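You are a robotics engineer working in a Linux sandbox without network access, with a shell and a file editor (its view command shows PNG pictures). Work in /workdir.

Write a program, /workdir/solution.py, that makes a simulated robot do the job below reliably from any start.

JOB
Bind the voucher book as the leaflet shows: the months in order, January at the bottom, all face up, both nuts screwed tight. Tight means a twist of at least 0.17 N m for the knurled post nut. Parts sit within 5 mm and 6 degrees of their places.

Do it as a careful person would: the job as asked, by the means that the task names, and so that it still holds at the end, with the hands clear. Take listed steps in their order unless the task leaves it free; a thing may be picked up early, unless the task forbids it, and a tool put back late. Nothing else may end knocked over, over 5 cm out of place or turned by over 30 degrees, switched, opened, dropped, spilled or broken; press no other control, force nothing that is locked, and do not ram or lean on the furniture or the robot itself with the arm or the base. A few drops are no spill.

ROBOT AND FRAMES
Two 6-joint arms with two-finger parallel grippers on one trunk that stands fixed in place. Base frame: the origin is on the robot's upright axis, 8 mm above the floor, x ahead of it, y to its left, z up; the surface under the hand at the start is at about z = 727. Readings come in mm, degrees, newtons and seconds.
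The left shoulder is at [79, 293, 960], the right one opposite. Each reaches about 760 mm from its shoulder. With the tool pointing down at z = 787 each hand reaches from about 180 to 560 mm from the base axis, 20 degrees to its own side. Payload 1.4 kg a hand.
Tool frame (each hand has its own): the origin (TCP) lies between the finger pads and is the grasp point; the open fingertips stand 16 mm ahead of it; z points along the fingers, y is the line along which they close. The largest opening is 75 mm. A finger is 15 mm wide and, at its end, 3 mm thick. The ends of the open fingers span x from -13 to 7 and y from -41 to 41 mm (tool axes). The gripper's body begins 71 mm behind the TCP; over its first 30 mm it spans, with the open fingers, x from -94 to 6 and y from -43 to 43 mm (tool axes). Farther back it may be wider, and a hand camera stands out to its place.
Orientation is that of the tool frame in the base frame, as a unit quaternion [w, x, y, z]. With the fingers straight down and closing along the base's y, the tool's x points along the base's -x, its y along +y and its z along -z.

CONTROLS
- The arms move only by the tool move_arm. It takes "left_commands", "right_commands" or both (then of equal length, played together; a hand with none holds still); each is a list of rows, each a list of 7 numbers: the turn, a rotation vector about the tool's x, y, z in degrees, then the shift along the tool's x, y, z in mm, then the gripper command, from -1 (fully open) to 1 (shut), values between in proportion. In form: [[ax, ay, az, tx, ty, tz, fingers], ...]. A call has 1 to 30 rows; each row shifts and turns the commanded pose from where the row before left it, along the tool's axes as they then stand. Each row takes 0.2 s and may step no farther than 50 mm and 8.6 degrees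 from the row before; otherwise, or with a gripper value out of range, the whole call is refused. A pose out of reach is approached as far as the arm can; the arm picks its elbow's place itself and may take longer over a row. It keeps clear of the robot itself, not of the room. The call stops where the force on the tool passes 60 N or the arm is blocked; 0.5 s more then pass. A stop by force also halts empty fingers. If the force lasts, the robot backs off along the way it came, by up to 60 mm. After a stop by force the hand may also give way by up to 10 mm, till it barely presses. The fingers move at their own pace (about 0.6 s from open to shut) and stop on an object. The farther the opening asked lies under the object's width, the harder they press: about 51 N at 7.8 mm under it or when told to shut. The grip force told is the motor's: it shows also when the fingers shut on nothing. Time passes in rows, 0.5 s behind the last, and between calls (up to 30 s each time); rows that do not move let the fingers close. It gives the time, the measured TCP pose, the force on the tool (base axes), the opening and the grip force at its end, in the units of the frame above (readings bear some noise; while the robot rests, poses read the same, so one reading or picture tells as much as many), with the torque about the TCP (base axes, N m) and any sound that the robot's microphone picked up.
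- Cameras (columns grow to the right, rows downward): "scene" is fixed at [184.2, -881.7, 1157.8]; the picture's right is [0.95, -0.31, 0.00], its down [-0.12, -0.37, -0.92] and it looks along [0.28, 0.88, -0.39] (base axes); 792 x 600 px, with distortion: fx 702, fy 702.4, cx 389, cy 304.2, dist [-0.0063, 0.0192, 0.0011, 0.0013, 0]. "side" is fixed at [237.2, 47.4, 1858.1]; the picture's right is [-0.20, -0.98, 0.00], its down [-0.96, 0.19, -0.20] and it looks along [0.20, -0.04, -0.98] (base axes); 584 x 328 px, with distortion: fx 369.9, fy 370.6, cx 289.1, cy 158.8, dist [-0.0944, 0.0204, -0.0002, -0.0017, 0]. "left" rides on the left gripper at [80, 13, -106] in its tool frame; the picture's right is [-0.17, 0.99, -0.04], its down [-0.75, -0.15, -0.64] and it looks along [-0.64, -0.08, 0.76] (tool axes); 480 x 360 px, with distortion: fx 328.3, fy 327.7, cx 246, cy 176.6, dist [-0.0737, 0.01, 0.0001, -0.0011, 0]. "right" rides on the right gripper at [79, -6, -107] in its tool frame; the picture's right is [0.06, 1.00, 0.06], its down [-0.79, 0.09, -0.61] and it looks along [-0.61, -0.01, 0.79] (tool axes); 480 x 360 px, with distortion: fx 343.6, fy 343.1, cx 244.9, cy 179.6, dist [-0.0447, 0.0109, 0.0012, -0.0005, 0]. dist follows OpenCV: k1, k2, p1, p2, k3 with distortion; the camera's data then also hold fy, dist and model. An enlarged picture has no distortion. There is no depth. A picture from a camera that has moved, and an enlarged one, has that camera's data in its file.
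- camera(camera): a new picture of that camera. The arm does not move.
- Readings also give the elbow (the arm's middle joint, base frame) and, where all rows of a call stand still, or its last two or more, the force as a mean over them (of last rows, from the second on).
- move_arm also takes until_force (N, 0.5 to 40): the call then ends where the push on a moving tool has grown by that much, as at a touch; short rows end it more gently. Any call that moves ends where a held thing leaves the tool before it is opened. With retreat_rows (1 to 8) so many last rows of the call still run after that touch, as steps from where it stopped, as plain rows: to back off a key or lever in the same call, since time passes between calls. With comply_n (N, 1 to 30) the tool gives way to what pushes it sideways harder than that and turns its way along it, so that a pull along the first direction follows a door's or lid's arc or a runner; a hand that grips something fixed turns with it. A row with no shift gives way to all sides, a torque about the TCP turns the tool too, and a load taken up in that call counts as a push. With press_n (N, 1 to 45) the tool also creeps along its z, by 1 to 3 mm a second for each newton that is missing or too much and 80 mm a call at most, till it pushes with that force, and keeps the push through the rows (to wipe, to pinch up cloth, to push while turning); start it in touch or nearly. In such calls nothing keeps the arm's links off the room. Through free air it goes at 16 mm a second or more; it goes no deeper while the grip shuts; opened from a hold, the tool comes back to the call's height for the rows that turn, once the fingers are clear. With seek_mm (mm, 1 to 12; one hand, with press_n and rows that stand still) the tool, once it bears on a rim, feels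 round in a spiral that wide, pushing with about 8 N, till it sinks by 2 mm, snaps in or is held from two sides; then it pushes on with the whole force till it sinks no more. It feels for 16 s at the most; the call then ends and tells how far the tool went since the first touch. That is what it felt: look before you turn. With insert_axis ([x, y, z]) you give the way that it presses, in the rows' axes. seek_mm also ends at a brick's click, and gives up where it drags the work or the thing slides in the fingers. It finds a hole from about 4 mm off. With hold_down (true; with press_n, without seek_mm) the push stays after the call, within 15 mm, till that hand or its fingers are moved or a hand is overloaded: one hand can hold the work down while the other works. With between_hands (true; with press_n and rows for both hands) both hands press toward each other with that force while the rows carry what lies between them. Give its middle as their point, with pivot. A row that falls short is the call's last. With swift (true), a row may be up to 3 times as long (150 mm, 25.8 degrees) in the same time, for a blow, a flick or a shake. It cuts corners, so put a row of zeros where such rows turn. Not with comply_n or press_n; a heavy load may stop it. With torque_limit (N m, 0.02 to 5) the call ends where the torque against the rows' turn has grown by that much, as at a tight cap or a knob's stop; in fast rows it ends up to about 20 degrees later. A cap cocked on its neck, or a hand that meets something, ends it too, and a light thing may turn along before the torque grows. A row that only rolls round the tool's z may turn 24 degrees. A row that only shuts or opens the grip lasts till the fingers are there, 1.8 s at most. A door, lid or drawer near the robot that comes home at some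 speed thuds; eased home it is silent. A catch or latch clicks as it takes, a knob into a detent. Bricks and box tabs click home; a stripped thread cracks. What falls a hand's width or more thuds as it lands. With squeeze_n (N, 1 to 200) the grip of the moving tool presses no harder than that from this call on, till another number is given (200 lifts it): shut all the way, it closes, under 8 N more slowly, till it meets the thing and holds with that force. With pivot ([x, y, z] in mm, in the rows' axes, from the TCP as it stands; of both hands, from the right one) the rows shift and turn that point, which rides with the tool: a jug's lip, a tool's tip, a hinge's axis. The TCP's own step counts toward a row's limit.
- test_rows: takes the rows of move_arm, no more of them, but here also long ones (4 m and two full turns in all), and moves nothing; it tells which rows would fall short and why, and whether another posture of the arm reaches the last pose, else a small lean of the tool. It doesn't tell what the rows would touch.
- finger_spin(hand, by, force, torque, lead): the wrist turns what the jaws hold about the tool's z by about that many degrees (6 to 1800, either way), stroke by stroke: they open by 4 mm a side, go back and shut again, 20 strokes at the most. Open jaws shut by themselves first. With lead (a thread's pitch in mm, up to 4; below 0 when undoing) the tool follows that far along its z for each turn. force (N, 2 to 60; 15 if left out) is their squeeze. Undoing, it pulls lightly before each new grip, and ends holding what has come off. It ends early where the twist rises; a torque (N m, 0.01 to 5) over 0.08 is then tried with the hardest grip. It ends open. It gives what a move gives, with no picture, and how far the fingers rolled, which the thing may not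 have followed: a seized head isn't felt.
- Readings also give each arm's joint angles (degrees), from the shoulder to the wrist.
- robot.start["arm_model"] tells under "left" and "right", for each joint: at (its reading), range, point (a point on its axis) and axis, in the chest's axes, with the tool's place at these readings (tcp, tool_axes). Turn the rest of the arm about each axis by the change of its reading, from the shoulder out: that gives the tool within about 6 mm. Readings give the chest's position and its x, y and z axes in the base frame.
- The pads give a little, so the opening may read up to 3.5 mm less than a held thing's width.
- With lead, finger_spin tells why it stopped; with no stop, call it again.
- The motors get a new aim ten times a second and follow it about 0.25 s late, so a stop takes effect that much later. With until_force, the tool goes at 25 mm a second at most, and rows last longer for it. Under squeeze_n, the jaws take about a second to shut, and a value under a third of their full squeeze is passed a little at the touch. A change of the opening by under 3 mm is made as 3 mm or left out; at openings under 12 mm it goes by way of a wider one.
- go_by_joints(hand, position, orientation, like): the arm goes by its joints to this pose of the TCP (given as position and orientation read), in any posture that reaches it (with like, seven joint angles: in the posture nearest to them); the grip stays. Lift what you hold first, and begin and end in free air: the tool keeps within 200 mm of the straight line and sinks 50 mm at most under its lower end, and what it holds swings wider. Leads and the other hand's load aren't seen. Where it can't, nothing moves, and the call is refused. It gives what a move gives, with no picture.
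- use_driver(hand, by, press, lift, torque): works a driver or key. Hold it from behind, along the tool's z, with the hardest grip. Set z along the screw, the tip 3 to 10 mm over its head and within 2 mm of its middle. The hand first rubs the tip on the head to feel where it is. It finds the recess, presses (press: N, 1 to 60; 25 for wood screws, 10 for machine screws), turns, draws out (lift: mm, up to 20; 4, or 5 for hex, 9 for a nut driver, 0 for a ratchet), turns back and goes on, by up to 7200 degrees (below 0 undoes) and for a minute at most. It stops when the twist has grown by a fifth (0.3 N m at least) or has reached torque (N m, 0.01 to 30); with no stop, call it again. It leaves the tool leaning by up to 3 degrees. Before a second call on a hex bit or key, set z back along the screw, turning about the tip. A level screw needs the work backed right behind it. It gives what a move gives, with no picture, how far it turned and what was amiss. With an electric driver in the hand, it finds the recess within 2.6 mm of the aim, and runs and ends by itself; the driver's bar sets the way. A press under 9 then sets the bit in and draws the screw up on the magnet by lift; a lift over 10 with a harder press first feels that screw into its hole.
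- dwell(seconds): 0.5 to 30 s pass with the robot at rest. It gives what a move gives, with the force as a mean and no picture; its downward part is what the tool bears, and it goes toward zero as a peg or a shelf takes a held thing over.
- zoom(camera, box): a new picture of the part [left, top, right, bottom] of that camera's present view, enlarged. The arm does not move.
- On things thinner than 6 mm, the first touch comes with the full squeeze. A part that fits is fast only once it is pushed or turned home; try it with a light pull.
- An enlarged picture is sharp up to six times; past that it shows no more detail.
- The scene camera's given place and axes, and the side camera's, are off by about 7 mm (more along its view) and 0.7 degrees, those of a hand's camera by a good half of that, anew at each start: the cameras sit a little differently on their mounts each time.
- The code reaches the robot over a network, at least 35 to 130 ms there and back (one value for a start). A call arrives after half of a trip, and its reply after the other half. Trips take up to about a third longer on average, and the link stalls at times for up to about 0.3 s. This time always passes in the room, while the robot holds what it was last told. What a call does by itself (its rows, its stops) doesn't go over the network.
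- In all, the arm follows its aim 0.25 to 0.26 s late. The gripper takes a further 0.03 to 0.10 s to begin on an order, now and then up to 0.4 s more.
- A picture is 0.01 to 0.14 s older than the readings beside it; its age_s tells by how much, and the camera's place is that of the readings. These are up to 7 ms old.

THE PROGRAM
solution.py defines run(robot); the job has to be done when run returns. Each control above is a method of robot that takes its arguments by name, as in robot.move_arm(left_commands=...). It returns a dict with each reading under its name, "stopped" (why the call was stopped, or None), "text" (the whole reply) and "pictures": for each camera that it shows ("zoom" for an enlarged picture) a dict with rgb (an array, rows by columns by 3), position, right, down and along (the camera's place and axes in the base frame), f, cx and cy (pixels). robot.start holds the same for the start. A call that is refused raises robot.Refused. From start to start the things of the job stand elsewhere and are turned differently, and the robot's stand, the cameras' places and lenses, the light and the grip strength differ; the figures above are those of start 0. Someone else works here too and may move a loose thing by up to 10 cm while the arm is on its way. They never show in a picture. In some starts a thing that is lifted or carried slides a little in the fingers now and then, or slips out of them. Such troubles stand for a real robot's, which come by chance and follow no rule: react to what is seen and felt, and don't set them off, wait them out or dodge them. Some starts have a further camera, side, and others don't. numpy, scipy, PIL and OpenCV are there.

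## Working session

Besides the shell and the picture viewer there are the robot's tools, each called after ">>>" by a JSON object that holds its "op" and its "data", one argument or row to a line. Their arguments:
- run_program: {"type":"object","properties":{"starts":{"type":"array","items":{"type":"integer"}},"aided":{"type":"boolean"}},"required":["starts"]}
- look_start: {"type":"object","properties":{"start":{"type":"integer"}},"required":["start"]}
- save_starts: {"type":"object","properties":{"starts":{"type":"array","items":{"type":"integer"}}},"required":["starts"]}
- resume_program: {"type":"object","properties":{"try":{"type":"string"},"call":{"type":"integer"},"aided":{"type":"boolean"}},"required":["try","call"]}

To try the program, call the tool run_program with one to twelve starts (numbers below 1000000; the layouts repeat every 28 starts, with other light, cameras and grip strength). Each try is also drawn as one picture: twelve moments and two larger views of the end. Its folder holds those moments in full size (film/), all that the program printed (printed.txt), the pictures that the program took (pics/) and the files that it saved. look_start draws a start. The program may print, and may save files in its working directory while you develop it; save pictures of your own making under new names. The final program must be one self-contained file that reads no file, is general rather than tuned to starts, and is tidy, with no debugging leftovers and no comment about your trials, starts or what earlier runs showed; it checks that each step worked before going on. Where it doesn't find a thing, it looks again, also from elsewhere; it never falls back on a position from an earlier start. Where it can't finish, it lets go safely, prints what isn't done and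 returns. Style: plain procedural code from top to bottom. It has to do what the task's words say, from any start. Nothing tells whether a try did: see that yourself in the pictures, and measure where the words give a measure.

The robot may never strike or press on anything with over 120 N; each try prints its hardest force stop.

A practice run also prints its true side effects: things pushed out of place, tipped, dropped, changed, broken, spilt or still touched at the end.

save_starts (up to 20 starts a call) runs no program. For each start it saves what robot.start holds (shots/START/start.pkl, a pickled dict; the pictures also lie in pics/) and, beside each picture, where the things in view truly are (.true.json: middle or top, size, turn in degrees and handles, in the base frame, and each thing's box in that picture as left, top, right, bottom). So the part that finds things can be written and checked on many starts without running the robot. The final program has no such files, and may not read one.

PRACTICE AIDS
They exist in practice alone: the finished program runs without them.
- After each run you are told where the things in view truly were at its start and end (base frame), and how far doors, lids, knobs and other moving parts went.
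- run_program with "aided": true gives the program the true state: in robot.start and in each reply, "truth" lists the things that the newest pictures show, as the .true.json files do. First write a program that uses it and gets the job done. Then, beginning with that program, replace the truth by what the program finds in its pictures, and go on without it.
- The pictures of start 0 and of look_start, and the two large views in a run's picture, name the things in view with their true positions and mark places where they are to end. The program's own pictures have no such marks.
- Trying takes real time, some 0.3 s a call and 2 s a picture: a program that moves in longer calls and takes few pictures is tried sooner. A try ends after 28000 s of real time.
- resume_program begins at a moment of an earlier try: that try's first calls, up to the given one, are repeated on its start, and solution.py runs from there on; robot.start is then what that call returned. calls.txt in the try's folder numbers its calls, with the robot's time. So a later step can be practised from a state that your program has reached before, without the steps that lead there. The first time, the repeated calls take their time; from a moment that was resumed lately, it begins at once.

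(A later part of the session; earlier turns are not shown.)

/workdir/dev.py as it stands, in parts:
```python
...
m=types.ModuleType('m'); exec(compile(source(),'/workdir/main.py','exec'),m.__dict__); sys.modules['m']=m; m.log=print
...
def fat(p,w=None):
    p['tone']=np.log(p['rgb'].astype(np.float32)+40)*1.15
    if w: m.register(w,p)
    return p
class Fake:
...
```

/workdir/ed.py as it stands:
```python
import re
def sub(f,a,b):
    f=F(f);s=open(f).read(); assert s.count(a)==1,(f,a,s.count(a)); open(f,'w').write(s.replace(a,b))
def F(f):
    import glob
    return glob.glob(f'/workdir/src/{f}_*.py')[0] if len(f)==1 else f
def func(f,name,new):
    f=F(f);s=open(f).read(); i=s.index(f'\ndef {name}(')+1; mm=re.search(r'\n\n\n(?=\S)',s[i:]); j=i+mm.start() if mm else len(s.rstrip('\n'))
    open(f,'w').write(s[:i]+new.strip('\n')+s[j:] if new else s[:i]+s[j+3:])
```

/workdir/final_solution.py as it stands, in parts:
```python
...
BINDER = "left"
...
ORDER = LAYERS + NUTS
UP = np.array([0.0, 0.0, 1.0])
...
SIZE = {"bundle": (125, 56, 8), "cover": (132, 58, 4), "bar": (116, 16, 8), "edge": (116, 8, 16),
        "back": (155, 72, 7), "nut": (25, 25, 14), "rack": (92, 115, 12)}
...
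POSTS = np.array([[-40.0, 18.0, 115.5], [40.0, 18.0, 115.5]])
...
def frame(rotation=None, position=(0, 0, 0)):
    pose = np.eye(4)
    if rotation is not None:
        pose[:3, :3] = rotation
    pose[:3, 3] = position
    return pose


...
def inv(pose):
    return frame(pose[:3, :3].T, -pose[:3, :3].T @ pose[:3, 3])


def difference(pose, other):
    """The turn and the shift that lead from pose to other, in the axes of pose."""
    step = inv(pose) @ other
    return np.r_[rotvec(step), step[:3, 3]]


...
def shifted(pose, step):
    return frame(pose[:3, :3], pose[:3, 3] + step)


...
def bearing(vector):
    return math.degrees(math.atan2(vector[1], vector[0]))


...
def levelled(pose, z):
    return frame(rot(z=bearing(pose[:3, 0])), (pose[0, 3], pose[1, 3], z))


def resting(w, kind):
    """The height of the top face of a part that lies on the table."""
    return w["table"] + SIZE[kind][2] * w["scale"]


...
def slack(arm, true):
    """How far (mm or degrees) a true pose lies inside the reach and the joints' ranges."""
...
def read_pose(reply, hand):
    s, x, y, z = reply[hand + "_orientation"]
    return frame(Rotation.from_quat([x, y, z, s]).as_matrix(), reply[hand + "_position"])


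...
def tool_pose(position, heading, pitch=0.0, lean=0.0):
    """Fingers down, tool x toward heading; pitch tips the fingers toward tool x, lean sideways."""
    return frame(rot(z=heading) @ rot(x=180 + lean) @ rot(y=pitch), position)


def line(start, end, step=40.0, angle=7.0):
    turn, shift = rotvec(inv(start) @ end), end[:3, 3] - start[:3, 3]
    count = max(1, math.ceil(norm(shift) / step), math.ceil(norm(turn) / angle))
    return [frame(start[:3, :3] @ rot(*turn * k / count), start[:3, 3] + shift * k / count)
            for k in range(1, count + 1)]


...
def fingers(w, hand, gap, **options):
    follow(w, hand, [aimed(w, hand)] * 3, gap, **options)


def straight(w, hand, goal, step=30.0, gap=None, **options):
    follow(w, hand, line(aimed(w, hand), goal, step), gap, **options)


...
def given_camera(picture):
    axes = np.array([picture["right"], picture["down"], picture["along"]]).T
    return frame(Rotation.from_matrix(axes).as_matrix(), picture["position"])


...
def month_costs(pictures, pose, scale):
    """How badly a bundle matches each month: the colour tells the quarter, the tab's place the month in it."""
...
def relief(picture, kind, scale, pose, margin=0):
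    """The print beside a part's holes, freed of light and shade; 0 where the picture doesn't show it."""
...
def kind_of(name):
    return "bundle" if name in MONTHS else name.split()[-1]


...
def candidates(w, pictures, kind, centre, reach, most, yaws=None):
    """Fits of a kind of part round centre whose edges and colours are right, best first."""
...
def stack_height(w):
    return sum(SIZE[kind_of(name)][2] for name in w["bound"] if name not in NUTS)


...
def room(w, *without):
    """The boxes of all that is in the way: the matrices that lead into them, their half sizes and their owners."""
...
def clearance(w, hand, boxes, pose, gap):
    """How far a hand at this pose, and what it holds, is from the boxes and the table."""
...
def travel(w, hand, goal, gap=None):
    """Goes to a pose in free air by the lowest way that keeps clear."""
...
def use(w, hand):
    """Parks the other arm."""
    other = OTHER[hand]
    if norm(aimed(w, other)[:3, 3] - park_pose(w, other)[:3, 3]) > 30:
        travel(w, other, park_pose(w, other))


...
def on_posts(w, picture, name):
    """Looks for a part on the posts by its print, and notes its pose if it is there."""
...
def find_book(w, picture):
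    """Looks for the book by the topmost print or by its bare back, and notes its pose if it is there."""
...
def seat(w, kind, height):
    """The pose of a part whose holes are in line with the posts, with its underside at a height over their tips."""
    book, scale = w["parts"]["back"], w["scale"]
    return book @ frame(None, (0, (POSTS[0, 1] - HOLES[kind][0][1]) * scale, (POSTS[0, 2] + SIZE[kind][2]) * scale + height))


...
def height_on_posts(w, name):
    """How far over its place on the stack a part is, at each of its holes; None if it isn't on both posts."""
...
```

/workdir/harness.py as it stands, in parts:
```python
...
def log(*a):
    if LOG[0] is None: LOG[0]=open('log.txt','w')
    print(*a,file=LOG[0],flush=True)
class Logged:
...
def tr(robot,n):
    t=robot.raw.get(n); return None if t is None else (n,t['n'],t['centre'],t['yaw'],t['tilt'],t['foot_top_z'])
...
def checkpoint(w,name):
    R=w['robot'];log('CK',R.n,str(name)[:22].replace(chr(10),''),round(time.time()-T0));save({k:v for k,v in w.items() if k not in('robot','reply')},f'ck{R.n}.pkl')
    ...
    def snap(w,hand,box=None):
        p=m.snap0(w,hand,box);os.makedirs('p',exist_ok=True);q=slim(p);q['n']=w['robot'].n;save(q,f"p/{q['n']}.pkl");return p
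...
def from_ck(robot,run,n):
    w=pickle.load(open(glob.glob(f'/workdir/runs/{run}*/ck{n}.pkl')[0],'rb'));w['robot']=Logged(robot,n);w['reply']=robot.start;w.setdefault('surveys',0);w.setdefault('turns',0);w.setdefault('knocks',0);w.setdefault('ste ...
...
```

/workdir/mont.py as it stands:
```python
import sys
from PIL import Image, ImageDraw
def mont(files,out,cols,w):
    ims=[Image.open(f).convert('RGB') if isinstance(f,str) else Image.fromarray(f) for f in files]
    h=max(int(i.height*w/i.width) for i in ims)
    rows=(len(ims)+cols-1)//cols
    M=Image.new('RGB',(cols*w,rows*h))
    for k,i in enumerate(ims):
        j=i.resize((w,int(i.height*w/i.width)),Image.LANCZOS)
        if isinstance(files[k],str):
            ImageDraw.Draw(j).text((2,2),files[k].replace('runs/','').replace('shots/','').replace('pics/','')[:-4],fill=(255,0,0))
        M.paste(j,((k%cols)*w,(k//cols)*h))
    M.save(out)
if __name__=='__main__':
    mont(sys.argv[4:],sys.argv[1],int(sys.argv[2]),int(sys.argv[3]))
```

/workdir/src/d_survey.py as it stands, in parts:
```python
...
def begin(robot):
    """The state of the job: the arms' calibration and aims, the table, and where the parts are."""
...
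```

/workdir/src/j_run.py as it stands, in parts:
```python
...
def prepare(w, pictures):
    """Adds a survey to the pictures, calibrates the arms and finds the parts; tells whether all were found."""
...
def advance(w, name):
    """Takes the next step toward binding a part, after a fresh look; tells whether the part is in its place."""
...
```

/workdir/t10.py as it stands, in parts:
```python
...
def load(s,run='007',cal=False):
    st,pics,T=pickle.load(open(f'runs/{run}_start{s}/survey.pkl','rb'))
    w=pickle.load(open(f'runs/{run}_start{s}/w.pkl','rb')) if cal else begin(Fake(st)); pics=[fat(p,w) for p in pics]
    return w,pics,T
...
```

View /workdir/v/a.jpg

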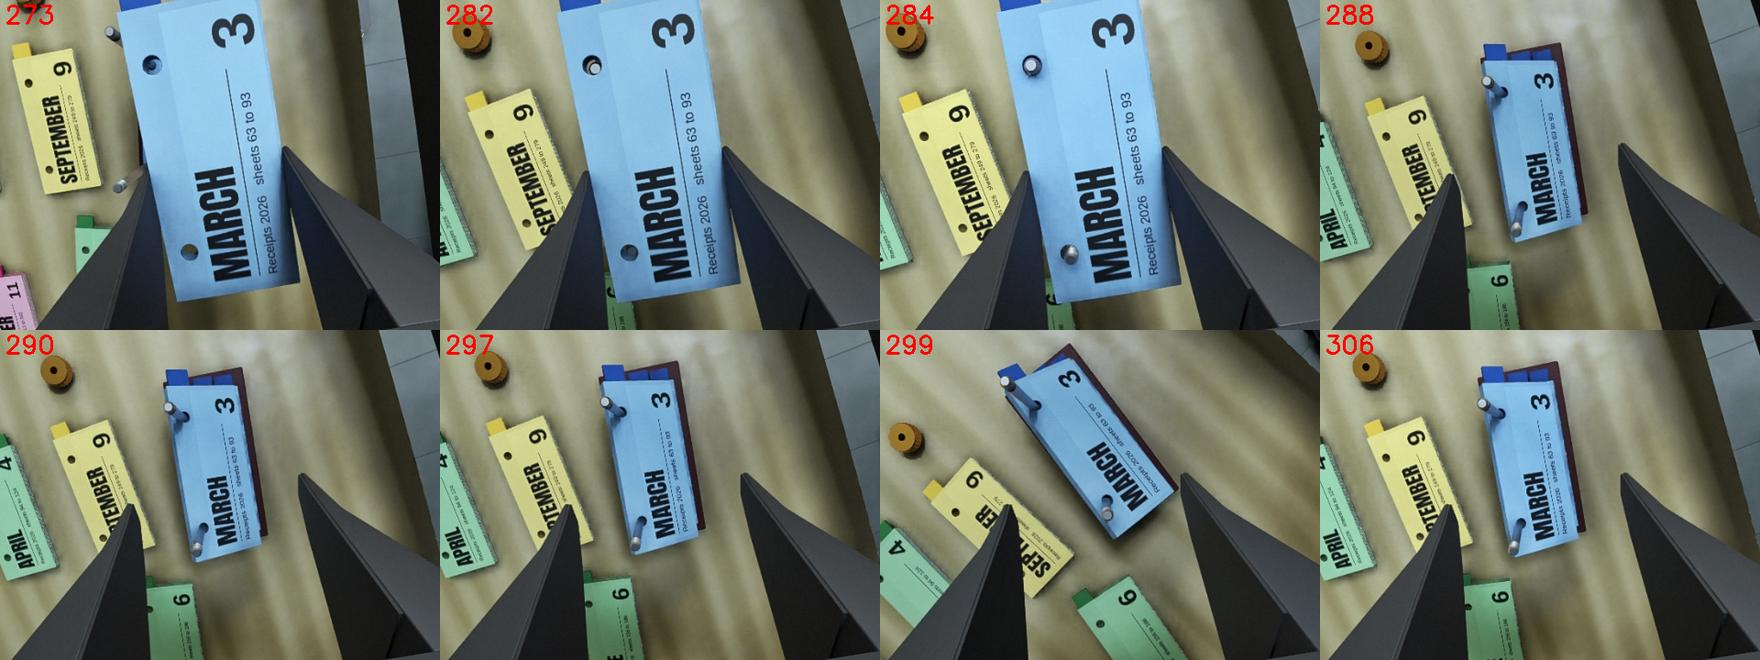

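```bash
cd /workdir && sed -n 1,60p src/d_survey.py && grep -n "def begin" -A32 src/*.py | cut -d- -f3- | head -50; grep -n "def relief" -A50 src/c_vision.py | cut -d- -f2-
```

```text
# ---------------------------------------------------------------- calibration

def begin(robot):
    """The state of the job: the arms' calibration and aims, the table, and where the parts are."""
    w = {"robot": robot, "reply": robot.start, "table": robot.start["chest position"][2] - 225, "scale": 1.0,
         "parts": {}, "prints": {}, "twists": {}, "bound": [], "steps": [], "leaflet": None, "on edge": False,
         "surveys": 0, "turns": 0, "knocks": 0, "mishaps": []}
    for hand in HANDS:
        read = read_pose(robot.start, hand)
        mount = inv(read) @ given_camera(robot.start["pictures"][hand])
        x, y, _ = robot.start["arm_model"][hand]["point"][0]
        w[hand] = {"base": np.array([x, y, round(robot.start["chest position"][2])]), "aim": read,
                   "gap": FULL_OPENING, "given_mount": mount, "mount": mount, "flange": np.eye(4), "stand": np.eye(4),
                   "offset": np.zeros(6), "give": USUAL_GIVE, "usual_error": np.zeros(6), "load": None,
                   "lens": robot.start["pictures"][hand]}
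    return w


def park_pose(w, hand):
    return tool_pose((280, SIDE[hand] * 410, w["table"] + 230), 180 + SIDE[hand] * 20)


def survey_poses(w, hand, nudge=0.0):
    """High poses, clear of the posts, from which a hand's camera covers its side of the table."""
    views = ((340, 450, 205, 95, 15, 0), (500, 450, 190, 95, 20, -15), (420, 330, 230, 150, -4, 0),
             (490, 400, 185, 200, -12, 0), (500, 250, 185, 175, -12, 0), (480, 120, 185, 155, -12, 0),
             (510, 130, 190, 85, 25, -22), (440, 30, 190, 75, 15, -16), (390, 30, 190, 150, -5, 0),
             (420, -70, 195, 245, 38, 12), (450, 90, 190, 255, 20, 0), (590, 110, 200, 258, 25, 22),
             (290, 210, 205, 265, 25, 0), (430, 230, 180, 280, 30, 0), (610, 260, 195, 275, 20, 24),
             (580, 420, 195, 285, 15, 20), (400, 400, 215, 290, 15, 0))
    side = SIDE[hand]
    return [tool_pose((x - abs(nudge), side * (y + nudge), w["table"] + z), side * heading, pitch, side * lean)
            for x, y, z, heading, pitch, lean in views]


def find_mount(arm, pictures):
    """Corrects the camera's place on the hand from where it sees the open fingertips."""
    grey = np.mean([picture["rgb"].max(2) for picture in pictures], 0).astype(np.float32)
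    mount, tips = arm["given_mount"], []
    ys, zs = np.meshgrid(np.arange(22, 56, 0.2), np.arange(-12, 36, 0.2))
    for side in (-1, 1):
        plane = np.stack([np.full_like(ys, 7), side * ys, zs], -1)
        view = sample(grey, pixels(pictures[0], apply(inv(mount), plane)))
        dark = view < (np.percentile(view, 3) + np.percentile(view, 60)) / 2
        _, labels, stats, _ = cv2.connectedComponentsWithStats(dark.astype(np.uint8))
        finger = labels == 1 + (stats[1:, cv2.CC_STAT_AREA] * (stats[1:, cv2.CC_STAT_TOP] == 0)).argmax()
        end = zs[finger].max()
        tips.append(np.array([7, side * ys[finger & (zs > end - 2)].mean(), end]))
    stretch = (pictures[0]["gap"] + 3.3) / norm(tips[1] - tips[0])
    return frame(mount[:3, :3], (7, 0, 15.3) - stretch * (np.mean(tips, 0) - mount[:3, 3]))


def sighting(picture, scale, result):
    """A bundle's pose before a camera, at nominal size, and the weights with which it counts."""
    view = inv(picture["camera"]) @ result["pose"]
    view[:3, 3] /= scale
    doubt = np.linalg.inv(result["firmness"] + 1e-4 * np.eye(6)) + np.diag([0.3, 0.3, 0.15, 0.7, 0.7, 0.7]) ** 2
    return {"picture": picture, "view": view, "weights": np.linalg.cholesky(np.linalg.inv(doubt)).T}


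src/d_survey.py:3:def begin(robot):
    """The state of the job: the arms' calibration and aims, the table, and where the parts are."""
    w = {"robot": robot, "reply": robot.start, "table": robot.start["chest position"][2] - 225, "scale": 1.0,
         "parts": {}, "prints": {}, "twists": {}, "bound": [], "steps": [], "leaflet": None, "on edge": False,
         "surveys": 0, "turns": 0, "knocks": 0, "mishaps": []}
    for hand in HANDS:
        read = read_pose(robot.start, hand)
        mount = inv(read) @ given_camera(robot.start["pictures"][hand])
        x, y, _ = robot.start["arm_model"][hand]["point"][0]
        w[hand] = {"base": np.array([x, y, round(robot.start["chest position"][2])]), "aim": read,
                   "gap": FULL_OPENING, "given_mount": mount, "mount": mount, "flange": np.eye(4), "stand": np.eye(4),
                   "offset": np.zeros(6), "give": USUAL_GIVE, "usual_error": np.zeros(6), "load": None,
                   "lens": robot.start["pictures"][hand]}
    return w


def park_pose(w, hand):
    return tool_pose((280, SIDE[hand] * 410, w["table"] + 230), 180 + SIDE[hand] * 20)


def survey_poses(w, hand, nudge=0.0):
    """High poses, clear of the posts, from which a hand's camera covers its side of the table."""
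    views = ((340, 450, 205, 95, 15, 0), (500, 450, 190, 95, 20, -15), (420, 330, 230, 150, -4, 0),
             (490, 400, 185, 200, -12, 0), (500, 250, 185, 175, -12, 0), (480, 120, 185, 155, -12, 0),
             (510, 130, 190, 85, 25, -22), (440, 30, 190, 75, 15, -16), (390, 30, 190, 150, -5, 0),
             (420, -70, 195, 245, 38, 12), (450, 90, 190, 255, 20, 0), (590, 110, 200, 258, 25, 22),
             (290, 210, 205, 265, 25, 0), (430, 230, 180, 280, 30, 0), (610, 260, 195, 275, 20, 24),
             (580, 420, 195, 285, 15, 20), (400, 400, 215, 290, 15, 0))
    side = SIDE[hand]
    return [tool_pose((x - abs(nudge), side * (y + nudge), w["table"] + z), side * heading, pitch, side * lean)
            for x, y, z, heading, pitch, lean in views]


278:def relief(picture, kind, scale, pose, margin=0):
    """The print beside a part's holes, freed of light and shade; 0 where the picture doesn't show it."""
    grid = level_grid((0, -8, 0), SIZE[kind][0] // 2 - 3 + margin, 16 + margin, 1)
    places = project(picture, apply(pose, grid * scale))
    seen = (sample(picture["free"], places) > 0.99).astype(np.float32)
    grey = sample(picture["tone"], places).mean(2) * seen
    fine, coarse = (cv2.GaussianBlur(grey, (0, 0), blur) / (cv2.GaussianBlur(seen, (0, 0), blur) + 1e-6) for blur in (0.9, 4))
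    return (fine - coarse) * seen


def find_print(picture, kind, scale, face, guesses):
    """The pose, within 12 mm of one of the guesses, at which a picture shows this print best, and their correlation."""
    def misfit(pose, step):
        view = relief(picture, kind, scale, pose @ frame(rot(*step[:3]), step[3:]))
        first, second = (view * (face != 0)).ravel(), (face * (view != 0)).ravel()
        return first / (norm(first) + 1e-6) - second / (norm(second) + 1e-6)

    starts, found = [], []
    for guess in guesses:
        _, score, _, (x, y) = cv2.minMaxLoc(cv2.matchTemplate(relief(picture, kind, scale, guess, 12), face, cv2.TM_CCORR_NORMED))
        starts.append((score, guess @ frame(None, ((x - 12) * scale, (y - 12) * scale, 0))))
    hold = np.array([1e-4, 1e-4, 1e-6, 1e-6, 1e-6, 1e-6])
    for score, start in sorted(starts, key=lambda rated: rated[0])[-4:]:
        pose = start
        for _ in range(10):
            now = misfit(pose, np.zeros(6))
            change = np.stack([misfit(pose, step) - misfit(pose, -step) for step in np.eye(6) / 2], 1)
            step = np.linalg.solve(change.T @ change + np.diag(hold), hold * difference(pose, start) - change.T @ now)
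            pose = pose @ frame(rot(*step[:3]), step[3:])
        found.append(((score > 0.1) * (1 - norm(misfit(pose, np.zeros(6))) ** 2 / 2), pose))
    return max(found, key=lambda rated: rated[0])
```

```bash
cd /workdir && cat > solution.py <<'F'
import sys; sys.path.insert(0,'/workdir')
from harness import *
def run(robot):
    w=m.begin(Fake(pickle.load(open('/workdir/shots/125/start.pkl','rb'))))
    w['robot']=Logged(robot,261);w['reply']=robot.start
    for h in m.HANDS: w[h]['aim']=m.read_pose(robot.start,h)
    log(m.prepare(w,[]),list(w['parts']),w['scale'],w['table'])
    for n in ('back','January','February','March'): log(tr(w['robot'],n), w['parts'].get(n))
    w['truth']=w['robot'].T
    checkpoint(w,'end')
F
```

```text
(no output)
```

>>> {"op": "resume_program", "data": {
  "try": "062_start125",
  "call": 261,
  "aided": true
}}

```text
start 125: the program ran to its end; ended at 570 s after 71 calls; force stops 0; side effects: none; picture: runs/064_start125/film.png
truly, at the start (base frame, mm): voucher book back middle [500.0, 39.0, 789.0], turned -99.0 degrees; january receipt bundle middle [538.0, -156.0, 729.0], turned -91.0 degrees; february receipt bundle middle [679.0, 405.0, 729.0], turned -81.0 degrees; march receipt bundle middle [384.0, -332.0, 729.0], turned -82.0 degrees; april receipt bundle middle [554.0, 205.0, 729.0], turned -97.0 degrees; may receipt bundle middle [662.0, -354.0, 729.0], turned -115.0 degrees; june receipt bundle middle [457.0, 394.0, 729.0], turned -106.0 degrees; july receipt bundle middle [386.0, -123.0, 729.0], turned -85.0 degrees; august receipt bundle middle [665.0, 213.0, 729.0], turned -90.0 degrees; september receipt bundle middle [450.0, 224.0, 729.0], turned -94.0 degrees; october receipt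 bundle middle [541.0, -361.0, 729.0], turned -109.0 degrees; november receipt bundle middle [572.0, 424.0, 729.0], turned -95.0 degrees; december receipt bundle middle [639.0, -165.0, 729.0], turned -103.0 degrees; voucher book cover middle [629.0, 31.0, 739.0], turned 72.0 degrees; clamp bar middle [698.0, 22.0, 741.0], turned -98.0 degrees; knurled post nut middle [439.0, 107.0, 732.0], turned -80.0 degrees
truly, at the end (base frame, mm): voucher book back middle [336.0, 242.0, 789.0], turned -103.0 degrees; january receipt bundle middle [341.0, 244.0, 737.0], turned -103.0 degrees; february receipt bundle middle [339.0, 243.0, 745.0], turned -103.0 degrees; march receipt bundle middle [341.0, 241.0, 784.0], turned -104.0 degrees; april receipt bundle middle [554.0, 205.0, 729.0], turned -97.0 degrees; may receipt bundle middle [662.0, -354.0, 729.0], turned -115.0 degrees; june receipt bundle middle [457.0, 394.0, 729.0], turned -106.0 degrees; july receipt bundle middle [386.0, -123.0, 729.0], turned -85.0 degrees; august receipt bundle middle [665.0, 213.0, 729.0], turned -90.0 degrees; september receipt bundle middle [450.0, 224.0, 729.0], turned -94.0 degrees; october receipt bundle middle [541.0, -361.0, 729.0], turned -109.0 degrees; november receipt bundle middle [572.0, 424.0, 729.0], turned -95.0 degrees; december receipt bundle middle [639.0, -165.0, 729.0], turned -103.0 degrees; voucher book cover middle [629.0, 31.0, 739.0], turned 72.0 degrees; clamp bar middle [698.0, 22.0, 741.0], turned -98.0 degrees; knurled post nut middle [439.0, 107.0, 732.0], turned -80.0 degrees
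```

```bash
cd /workdir && grep -v '^  #' runs/064_start125/log.txt | tail -30; ls runs/064_start125
```

```text
26 [722.01 103.81]
36 [724.3  103.47]
60 [721.54 103.78]
month costs [-0.29 -0.28 -0.11  0.59 -0.05  0.47  0.67  0.14  0.49  3.    3.  ] 11
False ['cover', 'June', 'July', 'September', 'October', 'April', 'November', 'December', 'August', 'May', 'bar', 'first nut', 'second nut', 'rack'] 1.037751495171491 721.5440627759274
('back', 332, [336.0, 242.0, 789.0], -103.0, 0, [725.0, 853.0]) None
('January', 332, [341.0, 244.0, 737.0], -103.0, 0, [732.0, 741.0]) None
('February', 332, [339.0, 243.0, 745.0], -103.0, 0, [741.0, 749.0]) None
('March', 332, [341.0, 241.0, 784.0], -104.0, 30, [757.0, 812.0]) None
CK 332 end 588
calls.txt
ck332.pkl
film
film.png
log.txt
p
pics
printed.txt
solution.py
```

View /workdir/runs/064_start125/film.png

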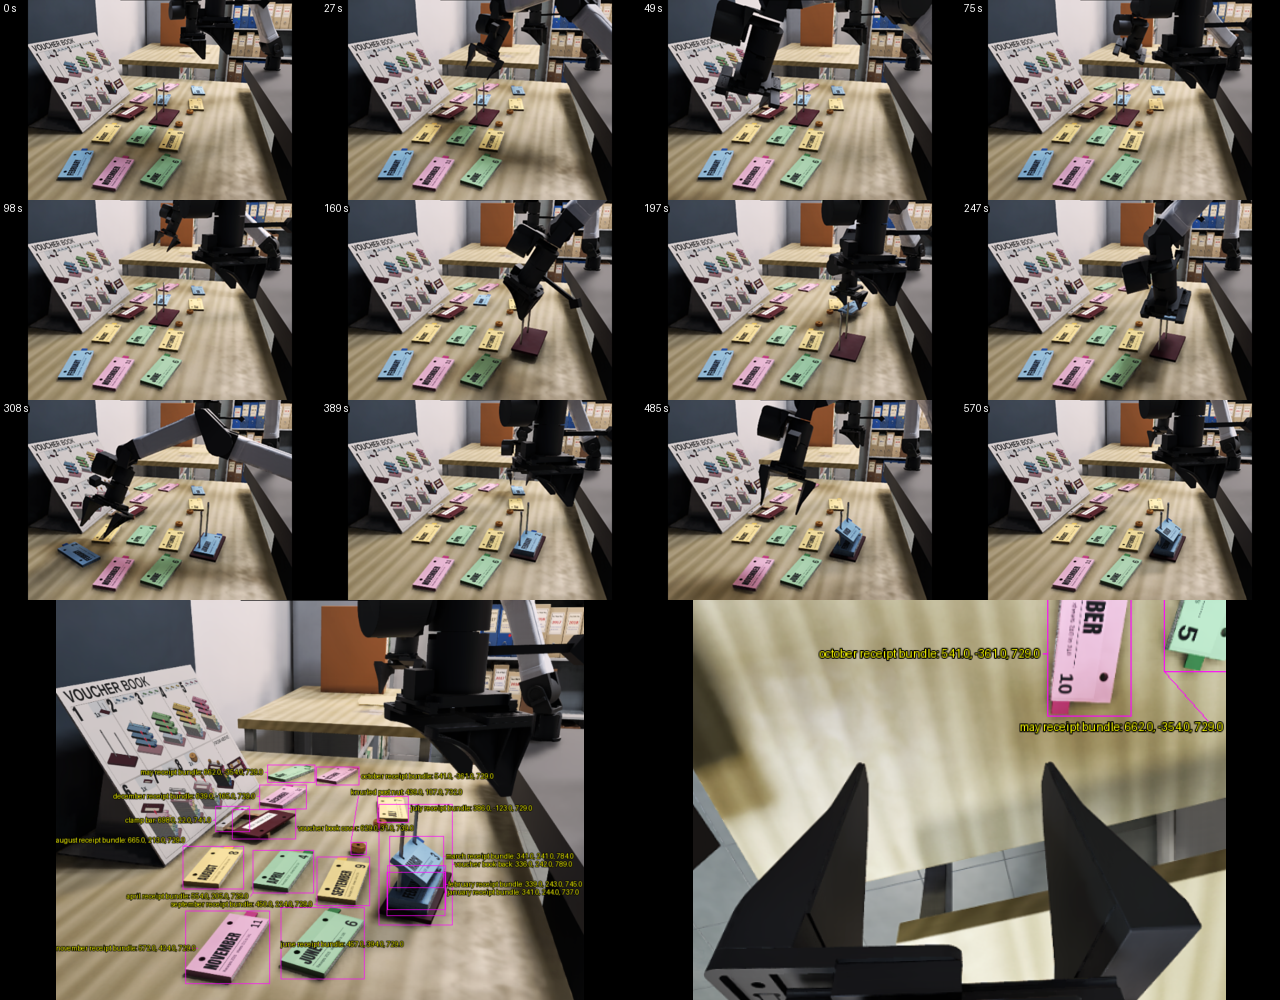

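```bash
cd /workdir && sed -n 1,75p src/c_vision.py; grep -l "until_force': 35" runs/*/log.txt | head -30; grep -h -B6 -A10 "until_force': 35" runs/05*/log.txt | grep -E "until_force|HEIGHTS" | cut -c1-200 | head -60
```

```text
# ---------------------------------------------------------------- pictures

def given_camera(picture):
    axes = np.array([picture["right"], picture["down"], picture["along"]]).T
    return frame(Rotation.from_matrix(axes).as_matrix(), picture["position"])


def pixels(picture, points):
    """Projects points that are given in the camera's frame."""
    depth = np.maximum(points[..., 2], 1.0)
    x, y = points[..., 0] / depth, points[..., 1] / depth
    k1, k2, p1, p2, k3 = picture.get("dist", np.zeros(5))
    rr = np.minimum(x * x + y * y, 2.0)
    gain = 1 + rr * (k1 + rr * (k2 + rr * k3)) + np.clip(2 * (p1 * y + p2 * x), -0.1, 0.1)
    return np.stack([picture["f"] * (x * gain + p2 * rr) + picture["cx"],
                     picture.get("fy", picture["f"]) * (y * gain + p1 * rr) + picture["cy"]], -1)


def project(picture, points):
    return pixels(picture, apply(inv(picture["camera"]), points))


def sample(image, places):
    flat = np.clip(places, -9, 9999).astype(np.float32).reshape(len(places), -1, 2)
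    values = cv2.remap(image, flat, None, cv2.INTER_LINEAR, borderMode=cv2.BORDER_REPLICATE)
    return values.reshape(places.shape[:-1] + image.shape[2:])


def free_view(picture, mount, gap):
    """1 where a hand's picture isn't covered by its own gripper."""
    hidden = np.zeros(picture["rgb"].shape[:2], np.uint8)
    finger = np.array([(7, 0, 16), (7, 2, 16), (-5, 0, 16), (7, 0, -62), (7, 19, -48), (7, 20, -62),
                       (-60, 0, -36), (-94, 20, -45)])
    solids = [(finger + (0, gap / 2, 0)) * (1, side, 1) for side in (-1, 1)]
    solids.append(list(itertools.product((6, -94), (-60, 60), (-64, -85))))
    for solid in solids:
        hull = cv2.convexHull(pixels(picture, apply(inv(mount), solid)).round().astype(np.int32))
        cv2.fillConvexPoly(hidden, hull, 1)
    hidden = cv2.dilate(hidden, np.ones((2 * round(picture["f"] / 110) + 1,) * 2, np.uint8))
    hidden[:3] = hidden[-3:] = hidden[:, :3] = hidden[:, -3:] = 1
    return (1 - hidden).astype(np.float32)


def register(w, picture):
    """Gives a hand's picture its calibrated camera pose and its mask."""
    arm = w[picture["hand"]]
    picture["tool"] = to_true(arm, picture["read"])
    picture["camera"] = picture["tool"] @ arm["mount"]
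    picture["free"] = free_view(picture, arm["mount"], picture["gap"])
    return picture


def snap(w, hand, box=None):
    if box is None:
        picture = dict(w["robot"].camera(camera=hand)["pictures"][hand])
    else:
        picture = dict(w["robot"].zoom(camera=hand, box=[int(edge) for edge in box])["pictures"]["zoom"])
    picture.update(hand=hand, gap=opening(w, hand), read=given_camera(picture) @ inv(w[hand]["given_mount"]),
                   tone=np.log(picture["rgb"].astype(np.float32) + 40) * 1.15)
    return register(w, picture)


def nearest(pictures, pose, count=4):
    """The pictures that show the surroundings of a pose best."""
    ring = apply(pose, [(x, y, 0) for x in (-45, 0, 45) for y in (-20, 20)])

    def worth(picture):
        return sample(picture["free"], project(picture, ring)).mean() / norm(picture["camera"][:3, 3] - pose[:3, 3]) ** 2

    return sorted(pictures, key=worth)[-count:]


def colours(pictures, pose, points):
    """The mean colour at points of a part over the pictures that show them, else NaN."""
    total, count = 0.0, 0.0
runs/042_start0/log.txt
runs/042_start3/log.txt
runs/043_start4/log.txt
runs/045_start16/log.txt
runs/045_start19/log.txt
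runs/049_start31/log.txt
runs/058_start100/log.txt
HEIGHTS [40.93 51.28]
  #314 t=557.2 move_arm l n=17 {'until_force': 35} p=[349.3, 150.9, 809.7] F=[0.9, 0.1, 1.6] M=[0.0, 0.03, 0.0] gap=0.0 grip=44.9  
HEIGHTS [-2.33 -1.4 ]
HEIGHTS [63.51 72.98]
  #368 t=644.5 move_arm l n=17 {'until_force': 35} p=[337.1, 139.5, 852.1] F=[1.2, -2.2, 15.1] M=[0.08, 0.1, -0.02] gap=0.0 grip=42.3 stopped in row 14 (left hand): the force on the tool changed by as
HEIGHTS [-2.16 -1.22]
```

```bash
cd /workdir && cat > t90.py <<'F'
from dev import *
w=pickle.load(open('runs/064_start125/ck332.pkl','rb'))
def pic(n,hand='left',gap=75):
    p=json.load(open(f'runs/062_start125/pics/{n}_{hand}.json'));p['rgb']=cv2.imread(f'runs/062_start125/pics/{n}_{hand}.png')[...,::-1].copy()
    p.update(hand=hand,gap=gap,read=m.given_camera(p)@m.inv(w[hand]['given_mount']));return fat(p,w)
if __name__=='__main__':
  for name,n in (('March',262),('February',215),('January',131)):
    p=pic(n);c=m.candidates(w,[p],'bundle',(*p['tool'][:2,3],m.resting(w,'bundle')),80,3)
    print(name,[(r['score'],r['pose'][:3,3],m.month_costs([p],r['pose'],w['scale']).argmin()) for r in c])
    w['prints'][name]=m.relief(p,'bundle',w['scale'],c[0]['pose'])
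  T=w.pop('truth');w['parts']['back']=m.levelled(T['back'],m.resting(w,'back'));w['bound']=['January','February']
  p=pic(237);print(m.find_book(w,p),w['parts']['back'])
  w['parts']['March']=m.seat(w,'bundle',-60)
  for n in (288,290,297,299,306,312,319,325,345,371,409,467):
    m.on_posts(w,pic(n),'March');print(n,m.height_on_posts(w,'March'),m.difference(w['parts']['back'],w['parts']['March']))
  os.makedirs('runs/j125',exist_ok=True);pickle.dump(w,open('runs/j125/ck332.pkl','wb'))
F
python t90.py 2>&1 | grep -v ^PRINT
```

```text
March [(np.float64(0.9909647703170777), array([310.03, -30.35, 730.25]), np.int64(2)), (np.float64(0.6169282526758592), array([290.12, -64.41, 729.79]), np.int64(0))]
February [(np.float64(0.9945084568742035), array([511.11,  30.66, 729.75]), np.int64(1))]
January [(np.float64(0.9842409046439385), array([309.96, -30.72, 730.02]), np.int64(0)), (np.float64(0.5786277762260932), array([290.28, -64.52, 729.59]), np.int64(0))]
BOOK 0.34 [ 0.72  7.86 -1.13 -8.89 -9.21  1.19]
False [[ -0.22   0.97   0.   336.  ]
 [ -0.97  -0.22  -0.   242.  ]
 [ -0.     0.     1.   728.81]
 [  0.     0.     0.     1.  ]]
288 None [27.56  7.54 -3.39  5.21 -5.97 58.17]
290 None [27.01  7.61 -3.16  4.22 -5.81 57.87]
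297 None [27.61  7.37 -3.1   4.48 -5.93 54.83]
299 None [27.6   7.29 -3.41  5.32 -6.53 54.65]
306 None [27.38  7.64 -3.21  4.28 -5.97 51.92]
312 None [25.75  7.95 -3.19  3.77 -6.   51.43]
319 None [25.13  7.95 -3.11  3.91 -5.87 50.63]
325 None [25.19  7.97 -3.11  3.55 -5.78 50.34]
345 None [25.7   7.91 -3.14  3.85 -5.82 49.61]
371 None [26.86  5.37 -2.51  4.1  -5.92 43.37]
409 None [27.12  5.33 -2.51  4.04 -5.78 43.34]
467 None [26.9   5.31 -2.49  4.01 -6.15 43.18]
```

```bash
cd /workdir && sed -i 's/p=pic(237)/p=pic(241)/; s/for n in (288,290,297,299,306,312,319,325,345,371,409,467)/for n in (288,467,299)/' t90.py && python t90.py 2>&1 | grep -v ^PRINT | tail -9; cat > solution.py <<'F'
import sys; sys.path.insert(0,'/workdir')
from harness import *
def run(robot):
    w=from_ck(robot,'j125',332)
    for k in range(2):
        m.advance(w,'March');m.snap(w,'left');log(tr(w['robot'],'March'))
    checkpoint(w,'end')
F
```

```text
January [(np.float64(0.9842409046439385), array([309.96, -30.72, 730.02]), np.int64(0)), (np.float64(0.5786277762260932), array([290.28, -64.52, 729.59]), np.int64(0))]
BOOK 0.99 [-0.62  0.01 -1.25  4.63 -6.37  1.14]
True [[ -0.25   0.97   0.   328.75]
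 [ -0.97  -0.25  -0.   238.92]
 [ -0.     0.     1.   728.81]
 [  0.     0.     0.     1.  ]]
288 [45.9 34.7] [27.49  7.84 -2.17  0.57  0.41 58.18]
467 [29.66 21.74] [26.83  5.59 -1.27 -0.63  0.2  43.18]
299 [42.35 31.47] [27.52  7.59 -2.18  0.68 -0.15 54.65]
```

>>> {"op": "resume_program", "data": {
  "try": "064_start125",
  "call": 332,
  "aided": true
}}

```text
start 125: the program ran to its end; ended at 606 s after 17 calls; force stops 0; side effects: none; picture: runs/065_start125/film.png
truly, at the start (base frame, mm): voucher book back middle [500.0, 39.0, 789.0], turned -99.0 degrees; january receipt bundle middle [538.0, -156.0, 729.0], turned -91.0 degrees; february receipt bundle middle [679.0, 405.0, 729.0], turned -81.0 degrees; march receipt bundle middle [384.0, -332.0, 729.0], turned -82.0 degrees; april receipt bundle middle [554.0, 205.0, 729.0], turned -97.0 degrees; may receipt bundle middle [662.0, -354.0, 729.0], turned -115.0 degrees; june receipt bundle middle [457.0, 394.0, 729.0], turned -106.0 degrees; july receipt bundle middle [386.0, -123.0, 729.0], turned -85.0 degrees; august receipt bundle middle [665.0, 213.0, 729.0], turned -90.0 degrees; september receipt bundle middle [450.0, 224.0, 729.0], turned -94.0 degrees; october receipt bundle middle [541.0, -361.0, 729.0], turned -109.0 degrees; november receipt bundle middle [572.0, 424.0, 729.0], turned -95.0 degrees; december receipt bundle middle [639.0, -165.0, 729.0], turned -103.0 degrees; voucher book cover middle [629.0, 31.0, 739.0], turned 72.0 degrees; clamp bar middle [698.0, 22.0, 741.0], turned -98.0 degrees; knurled post nut middle [439.0, 107.0, 732.0], turned -80.0 degrees
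truly, at the end (base frame, mm): voucher book back middle [336.0, 242.0, 789.0], turned -103.0 degrees; january receipt bundle middle [341.0, 244.0, 737.0], turned -103.0 degrees; february receipt bundle middle [339.0, 243.0, 745.0], turned -103.0 degrees; march receipt bundle middle [341.0, 241.0, 780.0], turned -104.0 degrees; april receipt bundle middle [554.0, 205.0, 729.0], turned -97.0 degrees; may receipt bundle middle [662.0, -354.0, 729.0], turned -115.0 degrees; june receipt bundle middle [457.0, 394.0, 729.0], turned -106.0 degrees; july receipt bundle middle [386.0, -123.0, 729.0], turned -85.0 degrees; august receipt bundle middle [665.0, 213.0, 729.0], turned -90.0 degrees; september receipt bundle middle [450.0, 224.0, 729.0], turned -94.0 degrees; october receipt bundle middle [541.0, -361.0, 729.0], turned -109.0 degrees; november receipt bundle middle [572.0, 424.0, 729.0], turned -95.0 degrees; december receipt bundle middle [639.0, -165.0, 729.0], turned -103.0 degrees; voucher book cover middle [629.0, 31.0, 739.0], turned 72.0 degrees; clamp bar middle [698.0, 22.0, 741.0], turned -98.0 degrees; knurled post nut middle [439.0, 107.0, 732.0], turned -80.0 degrees
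```

```bash
cd /workdir && cut -c1-230 runs/065_start125/log.txt; grep -h "^PRINT" runs/058_*/log.txt | awk '{gsub(/[\[\]]/," "); if ($3>0.85 && ($4>6||$4<-6)) print}' | head -20
```

```text
  #333 t=573.6 move_arm r n=13  p=[292.4, -409.5, 954.8] F=[2.6, -1.7, 0.6] M=[0.05, 0.0, -0.05] gap=73.5 grip=0.1  
  #334 t=576.5 move_arm l n=11  p=[334.5, 259.4, 899.2] F=[0.3, 0.4, 0.9] M=[0.04, 0.05, -0.02] gap=75.0 grip=0.0  
  #335 camera {'camera': 'left'}
PRINT March 0.99 [-0.19  0.16 -0.02  0.1   0.44 -0.37]
HEIGHTS [42.26 31.18]
  #336 t=579.2 move_arm l n=3 {'squeeze_n': 200} p=[334.0, 259.0, 898.7] F=[0.11, 0.1, -0.05] M=[-0.01, 0.04, 0.0] gap=0.0 grip=39.5  
  #337 t=582.6 move_arm l n=14  p=[356.3, 262.1, 886.8] F=[0.5, 0.5, 0.2] M=[0.01, 0.0, 0.01] gap=0.0 grip=39.2  
  #338 t=586.9 move_arm l n=18 {'until_force': 35} p=[359.5, 240.3, 805.4] F=[1.3, 2.0, 4.1] M=[-0.01, 0.03, 0.0] gap=0.0 grip=39.1  
  #339 t=588.1 move_arm l n=3  p=[353.9, 239.3, 887.9] F=[-0.1, -0.2, -2.0] M=[-0.03, 0.0, -0.03] gap=0.0 grip=39.6  
  #340 camera {'camera': 'left'}
('March', 340, [341.0, 241.0, 782.0], -104.0, 30, [754.0, 810.0])
  #341 t=592.2 move_arm l n=16  p=[338.1, 258.4, 899.7] F=[2.3, 0.0, -0.8] M=[-0.01, -0.01, -0.02] gap=75.0 grip=0.0  
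  #342 camera {'camera': 'left'}
PRINT March 0.99 [ 0.13  0.28  0.16 -6.5  16.27 31.28]
  #343 t=594.9 move_arm l n=5  p=[362.4, 277.5, 880.9] F=[-1.4, -0.4, 0.3] M=[-0.02, -0.03, 0.04] gap=75.0 grip=0.1  
  #344 camera {'camera': 'left'}
PRINT March 0.99 [ 0.25 -0.41 -0.14  1.17 -0.55  0.49]
HEIGHTS [40.09 29.17]
  #345 t=597.4 move_arm l n=3 {'squeeze_n': 200} p=[362.1, 277.6, 880.9] F=[-0.53, -0.24, 0.29] M=[-0.03, 0.0, -0.01] gap=0.0 grip=37.8  
  #346 t=600.4 move_arm l n=12  p=[358.4, 261.6, 887.7] F=[2.2, 0.2, 1.0] M=[-0.06, 0.04, 0.03] gap=0.0 grip=37.9  
  #347 t=604.7 move_arm l n=18 {'until_force': 35} p=[357.0, 239.7, 804.3] F=[-1.5, 0.9, 3.8] M=[-0.02, -0.04, -0.01] gap=0.0 grip=38.1  
  #348 t=606.0 move_arm l n=3  p=[353.5, 239.3, 885.2] F=[-0.3, -0.2, -1.5] M=[0.03, 0.01, 0.0] gap=0.0 grip=37.9  
  #349 camera {'camera': 'left'}
('March', 349, [341.0, 241.0, 780.0], -104.0, 30, [752.0, 807.0])
CK 349 end 91
```

```bash
cd /workdir && cat > t91.py <<'F'
from dev import *
import itertools
for d in sorted(glob.glob('runs/05[0-9]_*'))+sorted(glob.glob('runs/049_*'))+['runs/j125']:
    cks=sorted(glob.glob(d+'/ck*.pkl'),key=lambda f:int(re.findall(r'ck(\d+)',f)[0]))
    for f in cks:
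        w=pickle.load(open(f,'rb'))
        if len(w['bound']) in (1,2): break
    else: continue
    w.setdefault('on edge',False);w.setdefault('leaflet',None);[w[h].setdefault('stand',np.eye(4)) for h in m.HANDS]
    name=m.ORDER[len(w['bound'])];w['bound']=[]
    book,scale=w['parts']['back'],w['scale'];boxes=m.room(w,name);out=[]
    for heading,pitch in itertools.product((-90,90),(0,10,15,20,25)):
        way=[book@m.tool_pose(np.multiply(p,scale),heading,pitch)@m.frame(None,(0,0,-16)) for p in ((24,18,135),(0,18,6))]
        way=m.line(*way,10)
        s=min(m.slack(w['left'],t) for t in way);c=min(m.clearance(w,'left',boxes,t,0) for t in way)
        if s>-25: out.append(f'{heading}/{pitch}:{s:.0f},{c:.0f}')
    print(d[5:],book[:2,3].round(),round(m.bearing(book[:3,0])),' '.join(out))
F
python t91.py
```

```text
053_start29 [289.  26.] -120 -90/0:25,-13 -90/10:10,3 -90/15:2,5 -90/20:-7,4 -90/25:-19,4
053_start31 [286.  33.] -121 -90/0:25,-13 -90/10:11,3 -90/15:3,5 -90/20:-5,4 -90/25:-16,4
053_start35 [303. 122.] -120 -90/0:28,-13 -90/10:15,3 -90/15:9,5 -90/20:3,4 -90/25:-4,4
053_start58 [290.  60.] -105 -90/0:22,-13 -90/10:9,3 -90/15:3,5 -90/20:-4,5 -90/25:-11,4 90/15:-24,-5 90/20:-23,-11 90/25:-22,-16
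054_start29 [289.  28.] -120 -90/0:25,-13 -90/10:11,3 -90/15:3,5 -90/20:-6,4 -90/25:-18,4
054_start59 [307.   9.] -116 -90/0:21,-13 -90/10:4,3 -90/15:-6,5 -90/20:-16,4 -90/25:-22,4
054_start60 [314. 181.] -104 -90/0:28,-13 -90/10:16,3 -90/15:11,5 -90/20:5,4 -90/25:-1,4
054_start62 [327. 239.] -106 -90/0:31,-13 -90/10:20,2 -90/15:14,5 -90/20:8,5 -90/25:3,4
054_start63 [304. 120.] -120 -90/0:27,-13 -90/10:15,3 -90/15:8,5 -90/20:2,4 -90/25:-5,4
054_start66 [346. 330.] -75 -90/0:27,-13 -90/10:16,3 -90/15:10,5 -90/20:4,5 -90/25:-2,4
054_start67 [389. 299.] -105 -90/0:23,-13 -90/10:10,3 -90/15:3,5 -90/20:-4,5 -90/25:-11,4
054_start68 [297.  93.] -120 -90/0:24,-14 -90/10:11,2 -90/15:4,5 -90/20:-3,5 -90/25:-10,5
054_start69 [327. 241.] -105 -90/0:32,-13 -90/10:21,2 -90/15:15,5 -90/20:9,5 -90/25:4,4
054_start71 [293.  64.] -105 -90/0:22,-13 -90/10:10,3 -90/15:4,5 -90/20:-3,5 -90/25:-10,4
054_start73 [334. 242.] -76 -90/0:27,-13 -90/10:17,2 -90/15:12,5 -90/20:6,5 -90/25:1,5
054_start75 [339. 299.] -121 -90/0:33,-13 -90/10:23,3 -90/15:18,5 -90/20:12,4 -90/25:7,4 90/25:-24,4
056_start66 [346. 330.] -75 -90/0:27,-13 -90/10:16,3 -90/15:10,5 -90/20:4,5 -90/25:-2,4
058_start100 [319. 179.] -123 -90/0:35,-13 -90/10:23,3 -90/15:17,5 -90/20:11,4 -90/25:5,4
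058_start20 [305. 117.] -105 -90/0:31,-13 -90/10:19,3 -90/15:13,5 -90/20:7,4 -90/25:0,4
058_start21 [295.  63.] -120 -90/0:22,-13 -90/10:8,3 -90/15:1,5 -90/20:-6,5 -90/25:-15,4
058_start22 [300.  90.] -120 -90/0:29,-13 -90/10:16,3 -90/15:10,5 -90/20:3,4 -90/25:-5,4
058_start23 [287.  32.] -120 -90/0:21,-13 -90/10:6,2 -90/15:-2,5 -90/20:-11,5 -90/25:-24,4
058_start24 [298.  90.] -120 -90/0:27,-13 -90/10:14,3 -90/15:7,5 -90/20:0,4 -90/25:-7,4
058_start25 [366. 299.] -75 -90/0:27,-13 -90/10:15,3 -90/15:9,5 -90/20:3,4 -90/25:-4,4
058_start26 [304. 120.] -105 -90/0:28,-13 -90/10:17,3 -90/15:11,5 -90/20:4,4 -90/25:-2,4
058_start27 [287.  31.] -120 -90/0:23,-13 -90/10:9,2 -90/15:1,5 -90/20:-8,5 -90/25:-21,5
058_start84 [299.  90.] -120 -90/0:30,-13 -90/10:17,3 -90/15:10,5 -90/20:3,5 -90/25:-4,4
058_start89 [308. 151.] -90 -90/0:27,-13 -90/10:17,3 -90/15:11,5 -90/20:6,4 -90/25:0,4 90/15:-24,5 90/20:-22,4 90/25:-21,2
058_start93 [327. 241.] -105 -90/0:30,-13 -90/10:19,3 -90/15:13,5 -90/20:7,4 -90/25:2,4
049_start16 [320. 177.] -120 -90/0:34,-13 -90/10:22,3 -90/15:16,5 -90/20:10,4 -90/25:4,4
049_start28 [299.  89.] -120 -90/0:31,-13 -90/10:17,3 -90/15:11,5 -90/20:4,5 -90/25:-3,4
049_start29 [289.  26.] -120 -90/0:25,-13 -90/10:10,3 -90/15:2,5 -90/20:-6,4 -90/25:-18,4
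049_start31 [287.  34.] -120 -90/0:26,-13 -90/10:11,3 -90/15:4,5 -90/20:-5,4 -90/25:-15,4
049_start33 [305. 122.] -121 -90/0:27,-13 -90/10:14,3 -90/15:8,5 -90/20:2,4 -90/25:-5,4
049_start35 [305. 121.] -120 -90/0:28,-13 -90/10:15,3 -90/15:9,5 -90/20:2,4 -90/25:-4,4
049_start36 [297.  58.] -105 -90/0:28,-13 -90/10:15,2 -90/15:9,5 -90/20:2,5 -90/25:-6,5 90/25:-24,-8
049_start42 [309. 152.] -120 -90/0:34,-13 -90/10:22,3 -90/15:16,5 -90/20:10,4 -90/25:4,4
049_start46 [325. 241.] -105 -90/0:28,-13 -90/10:17,2 -90/15:11,5 -90/20:6,5 -90/25:-0,4
049_start9 [327. 243.] -105 -90/0:30,-13 -90/10:18,3 -90/15:13,5 -90/20:7,4 -90/25:1,4
j125 [329. 239.] -104 -90/0:33,-13 -90/10:21,2 -90/15:15,5 -90/20:10,5 -90/25:4,4
```

```bash
cd /workdir && python - <<'F'
from ed import *
func('src/i_act.py','press_down','''
def press_down(w, name):
    """Pushes a part that hangs on the posts down to the stack with the shut fingers, beginning at its higher end."""
    book, scale, heights, boxes = w["parts"]["back"], w["scale"], height_on_posts(w, name), room(w, name)
    top = POSTS[heights.argmax()] * (0.6, 1, 1) + 20 * UP
    bottom = (0, POSTS[0, 1], stack_height(w) + SIZE[kind_of(name)][2] - 2)

    def leeway(way):
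        return min(min(4, slack(w[BINDER], tool), clearance(w, BINDER, boxes, tool, 0)) for tool in way)

    # Over a low stack the hand has to be tipped, so that its body passes beside the posts.
    ways = [[book @ tool_pose(np.multiply(point, scale), heading, pitch) @ frame(None, (0, 0, -16)) for point in (top, bottom)]
            for pitch in (0, 10, 14) for heading in (-90, 90)]
    start, end = max(ways, key=leeway)
    use(w, BINDER)
    fingers(w, BINDER, 0, squeeze_n=200)
    travel(w, BINDER, start)
    w["parts"][name] = shifted(w["parts"][name], -heights.mean() * scale * UP)
    straight(w, BINDER, end, 5, until_force=35)
    straight(w, BINDER, shifted(end, (start[2, 3] - end[2, 3]) * UP))
''')
F
cat > solution.py <<'F'
import sys; sys.path.insert(0,'/workdir')
from harness import *
def run(robot):
    w=from_ck(robot,'j125',332)
    for k in range(3):
        done=m.advance(w,'March');m.snap(w,'left');log(done,tr(w['robot'],'March'),tr(w['robot'],'back'))
        if done: break
    checkpoint(w,'end')
F
```

```text
(no output)
```

>>> {"op": "resume_program", "data": {
  "try": "064_start125",
  "call": 332,
  "aided": true
}}

```text
start 125: the program ran to its end; ended at 616 s after 18 calls; force stops 0; side effects: none; picture: runs/066_start125/film.png
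truly, at the start (base frame, mm): voucher book back middle [500.0, 39.0, 789.0], turned -99.0 degrees; january receipt bundle middle [538.0, -156.0, 729.0], turned -91.0 degrees; february receipt bundle middle [679.0, 405.0, 729.0], turned -81.0 degrees; march receipt bundle middle [384.0, -332.0, 729.0], turned -82.0 degrees; april receipt bundle middle [554.0, 205.0, 729.0], turned -97.0 degrees; may receipt bundle middle [662.0, -354.0, 729.0], turned -115.0 degrees; june receipt bundle middle [457.0, 394.0, 729.0], turned -106.0 degrees; july receipt bundle middle [386.0, -123.0, 729.0], turned -85.0 degrees; august receipt bundle middle [665.0, 213.0, 729.0], turned -90.0 degrees; september receipt bundle middle [450.0, 224.0, 729.0], turned -94.0 degrees; october receipt bundle middle [541.0, -361.0, 729.0], turned -109.0 degrees; november receipt bundle middle [572.0, 424.0, 729.0], turned -95.0 degrees; december receipt bundle middle [639.0, -165.0, 729.0], turned -103.0 degrees; voucher book cover middle [629.0, 31.0, 739.0], turned 72.0 degrees; clamp bar middle [698.0, 22.0, 741.0], turned -98.0 degrees; knurled post nut middle [439.0, 107.0, 732.0], turned -80.0 degrees
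truly, at the end (base frame, mm): voucher book back middle [336.0, 242.0, 789.0], turned -104.0 degrees; january receipt bundle middle [340.0, 245.0, 736.0], turned -103.0 degrees; february receipt bundle middle [338.0, 243.0, 745.0], turned -103.0 degrees; march receipt bundle middle [339.0, 241.0, 753.0], turned -103.0 degrees; april receipt bundle middle [554.0, 205.0, 729.0], turned -97.0 degrees; may receipt bundle middle [662.0, -354.0, 729.0], turned -115.0 degrees; june receipt bundle middle [457.0, 394.0, 729.0], turned -106.0 degrees; july receipt bundle middle [386.0, -123.0, 729.0], turned -85.0 degrees; august receipt bundle middle [665.0, 213.0, 729.0], turned -90.0 degrees; september receipt bundle middle [450.0, 224.0, 729.0], turned -94.0 degrees; october receipt bundle middle [541.0, -361.0, 729.0], turned -109.0 degrees; november receipt bundle middle [572.0, 424.0, 729.0], turned -95.0 degrees; december receipt bundle middle [639.0, -165.0, 729.0], turned -103.0 degrees; voucher book cover middle [629.0, 31.0, 739.0], turned 72.0 degrees; clamp bar middle [698.0, 22.0, 741.0], turned -98.0 degrees; knurled post nut middle [439.0, 107.0, 732.0], turned -80.0 degrees
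```

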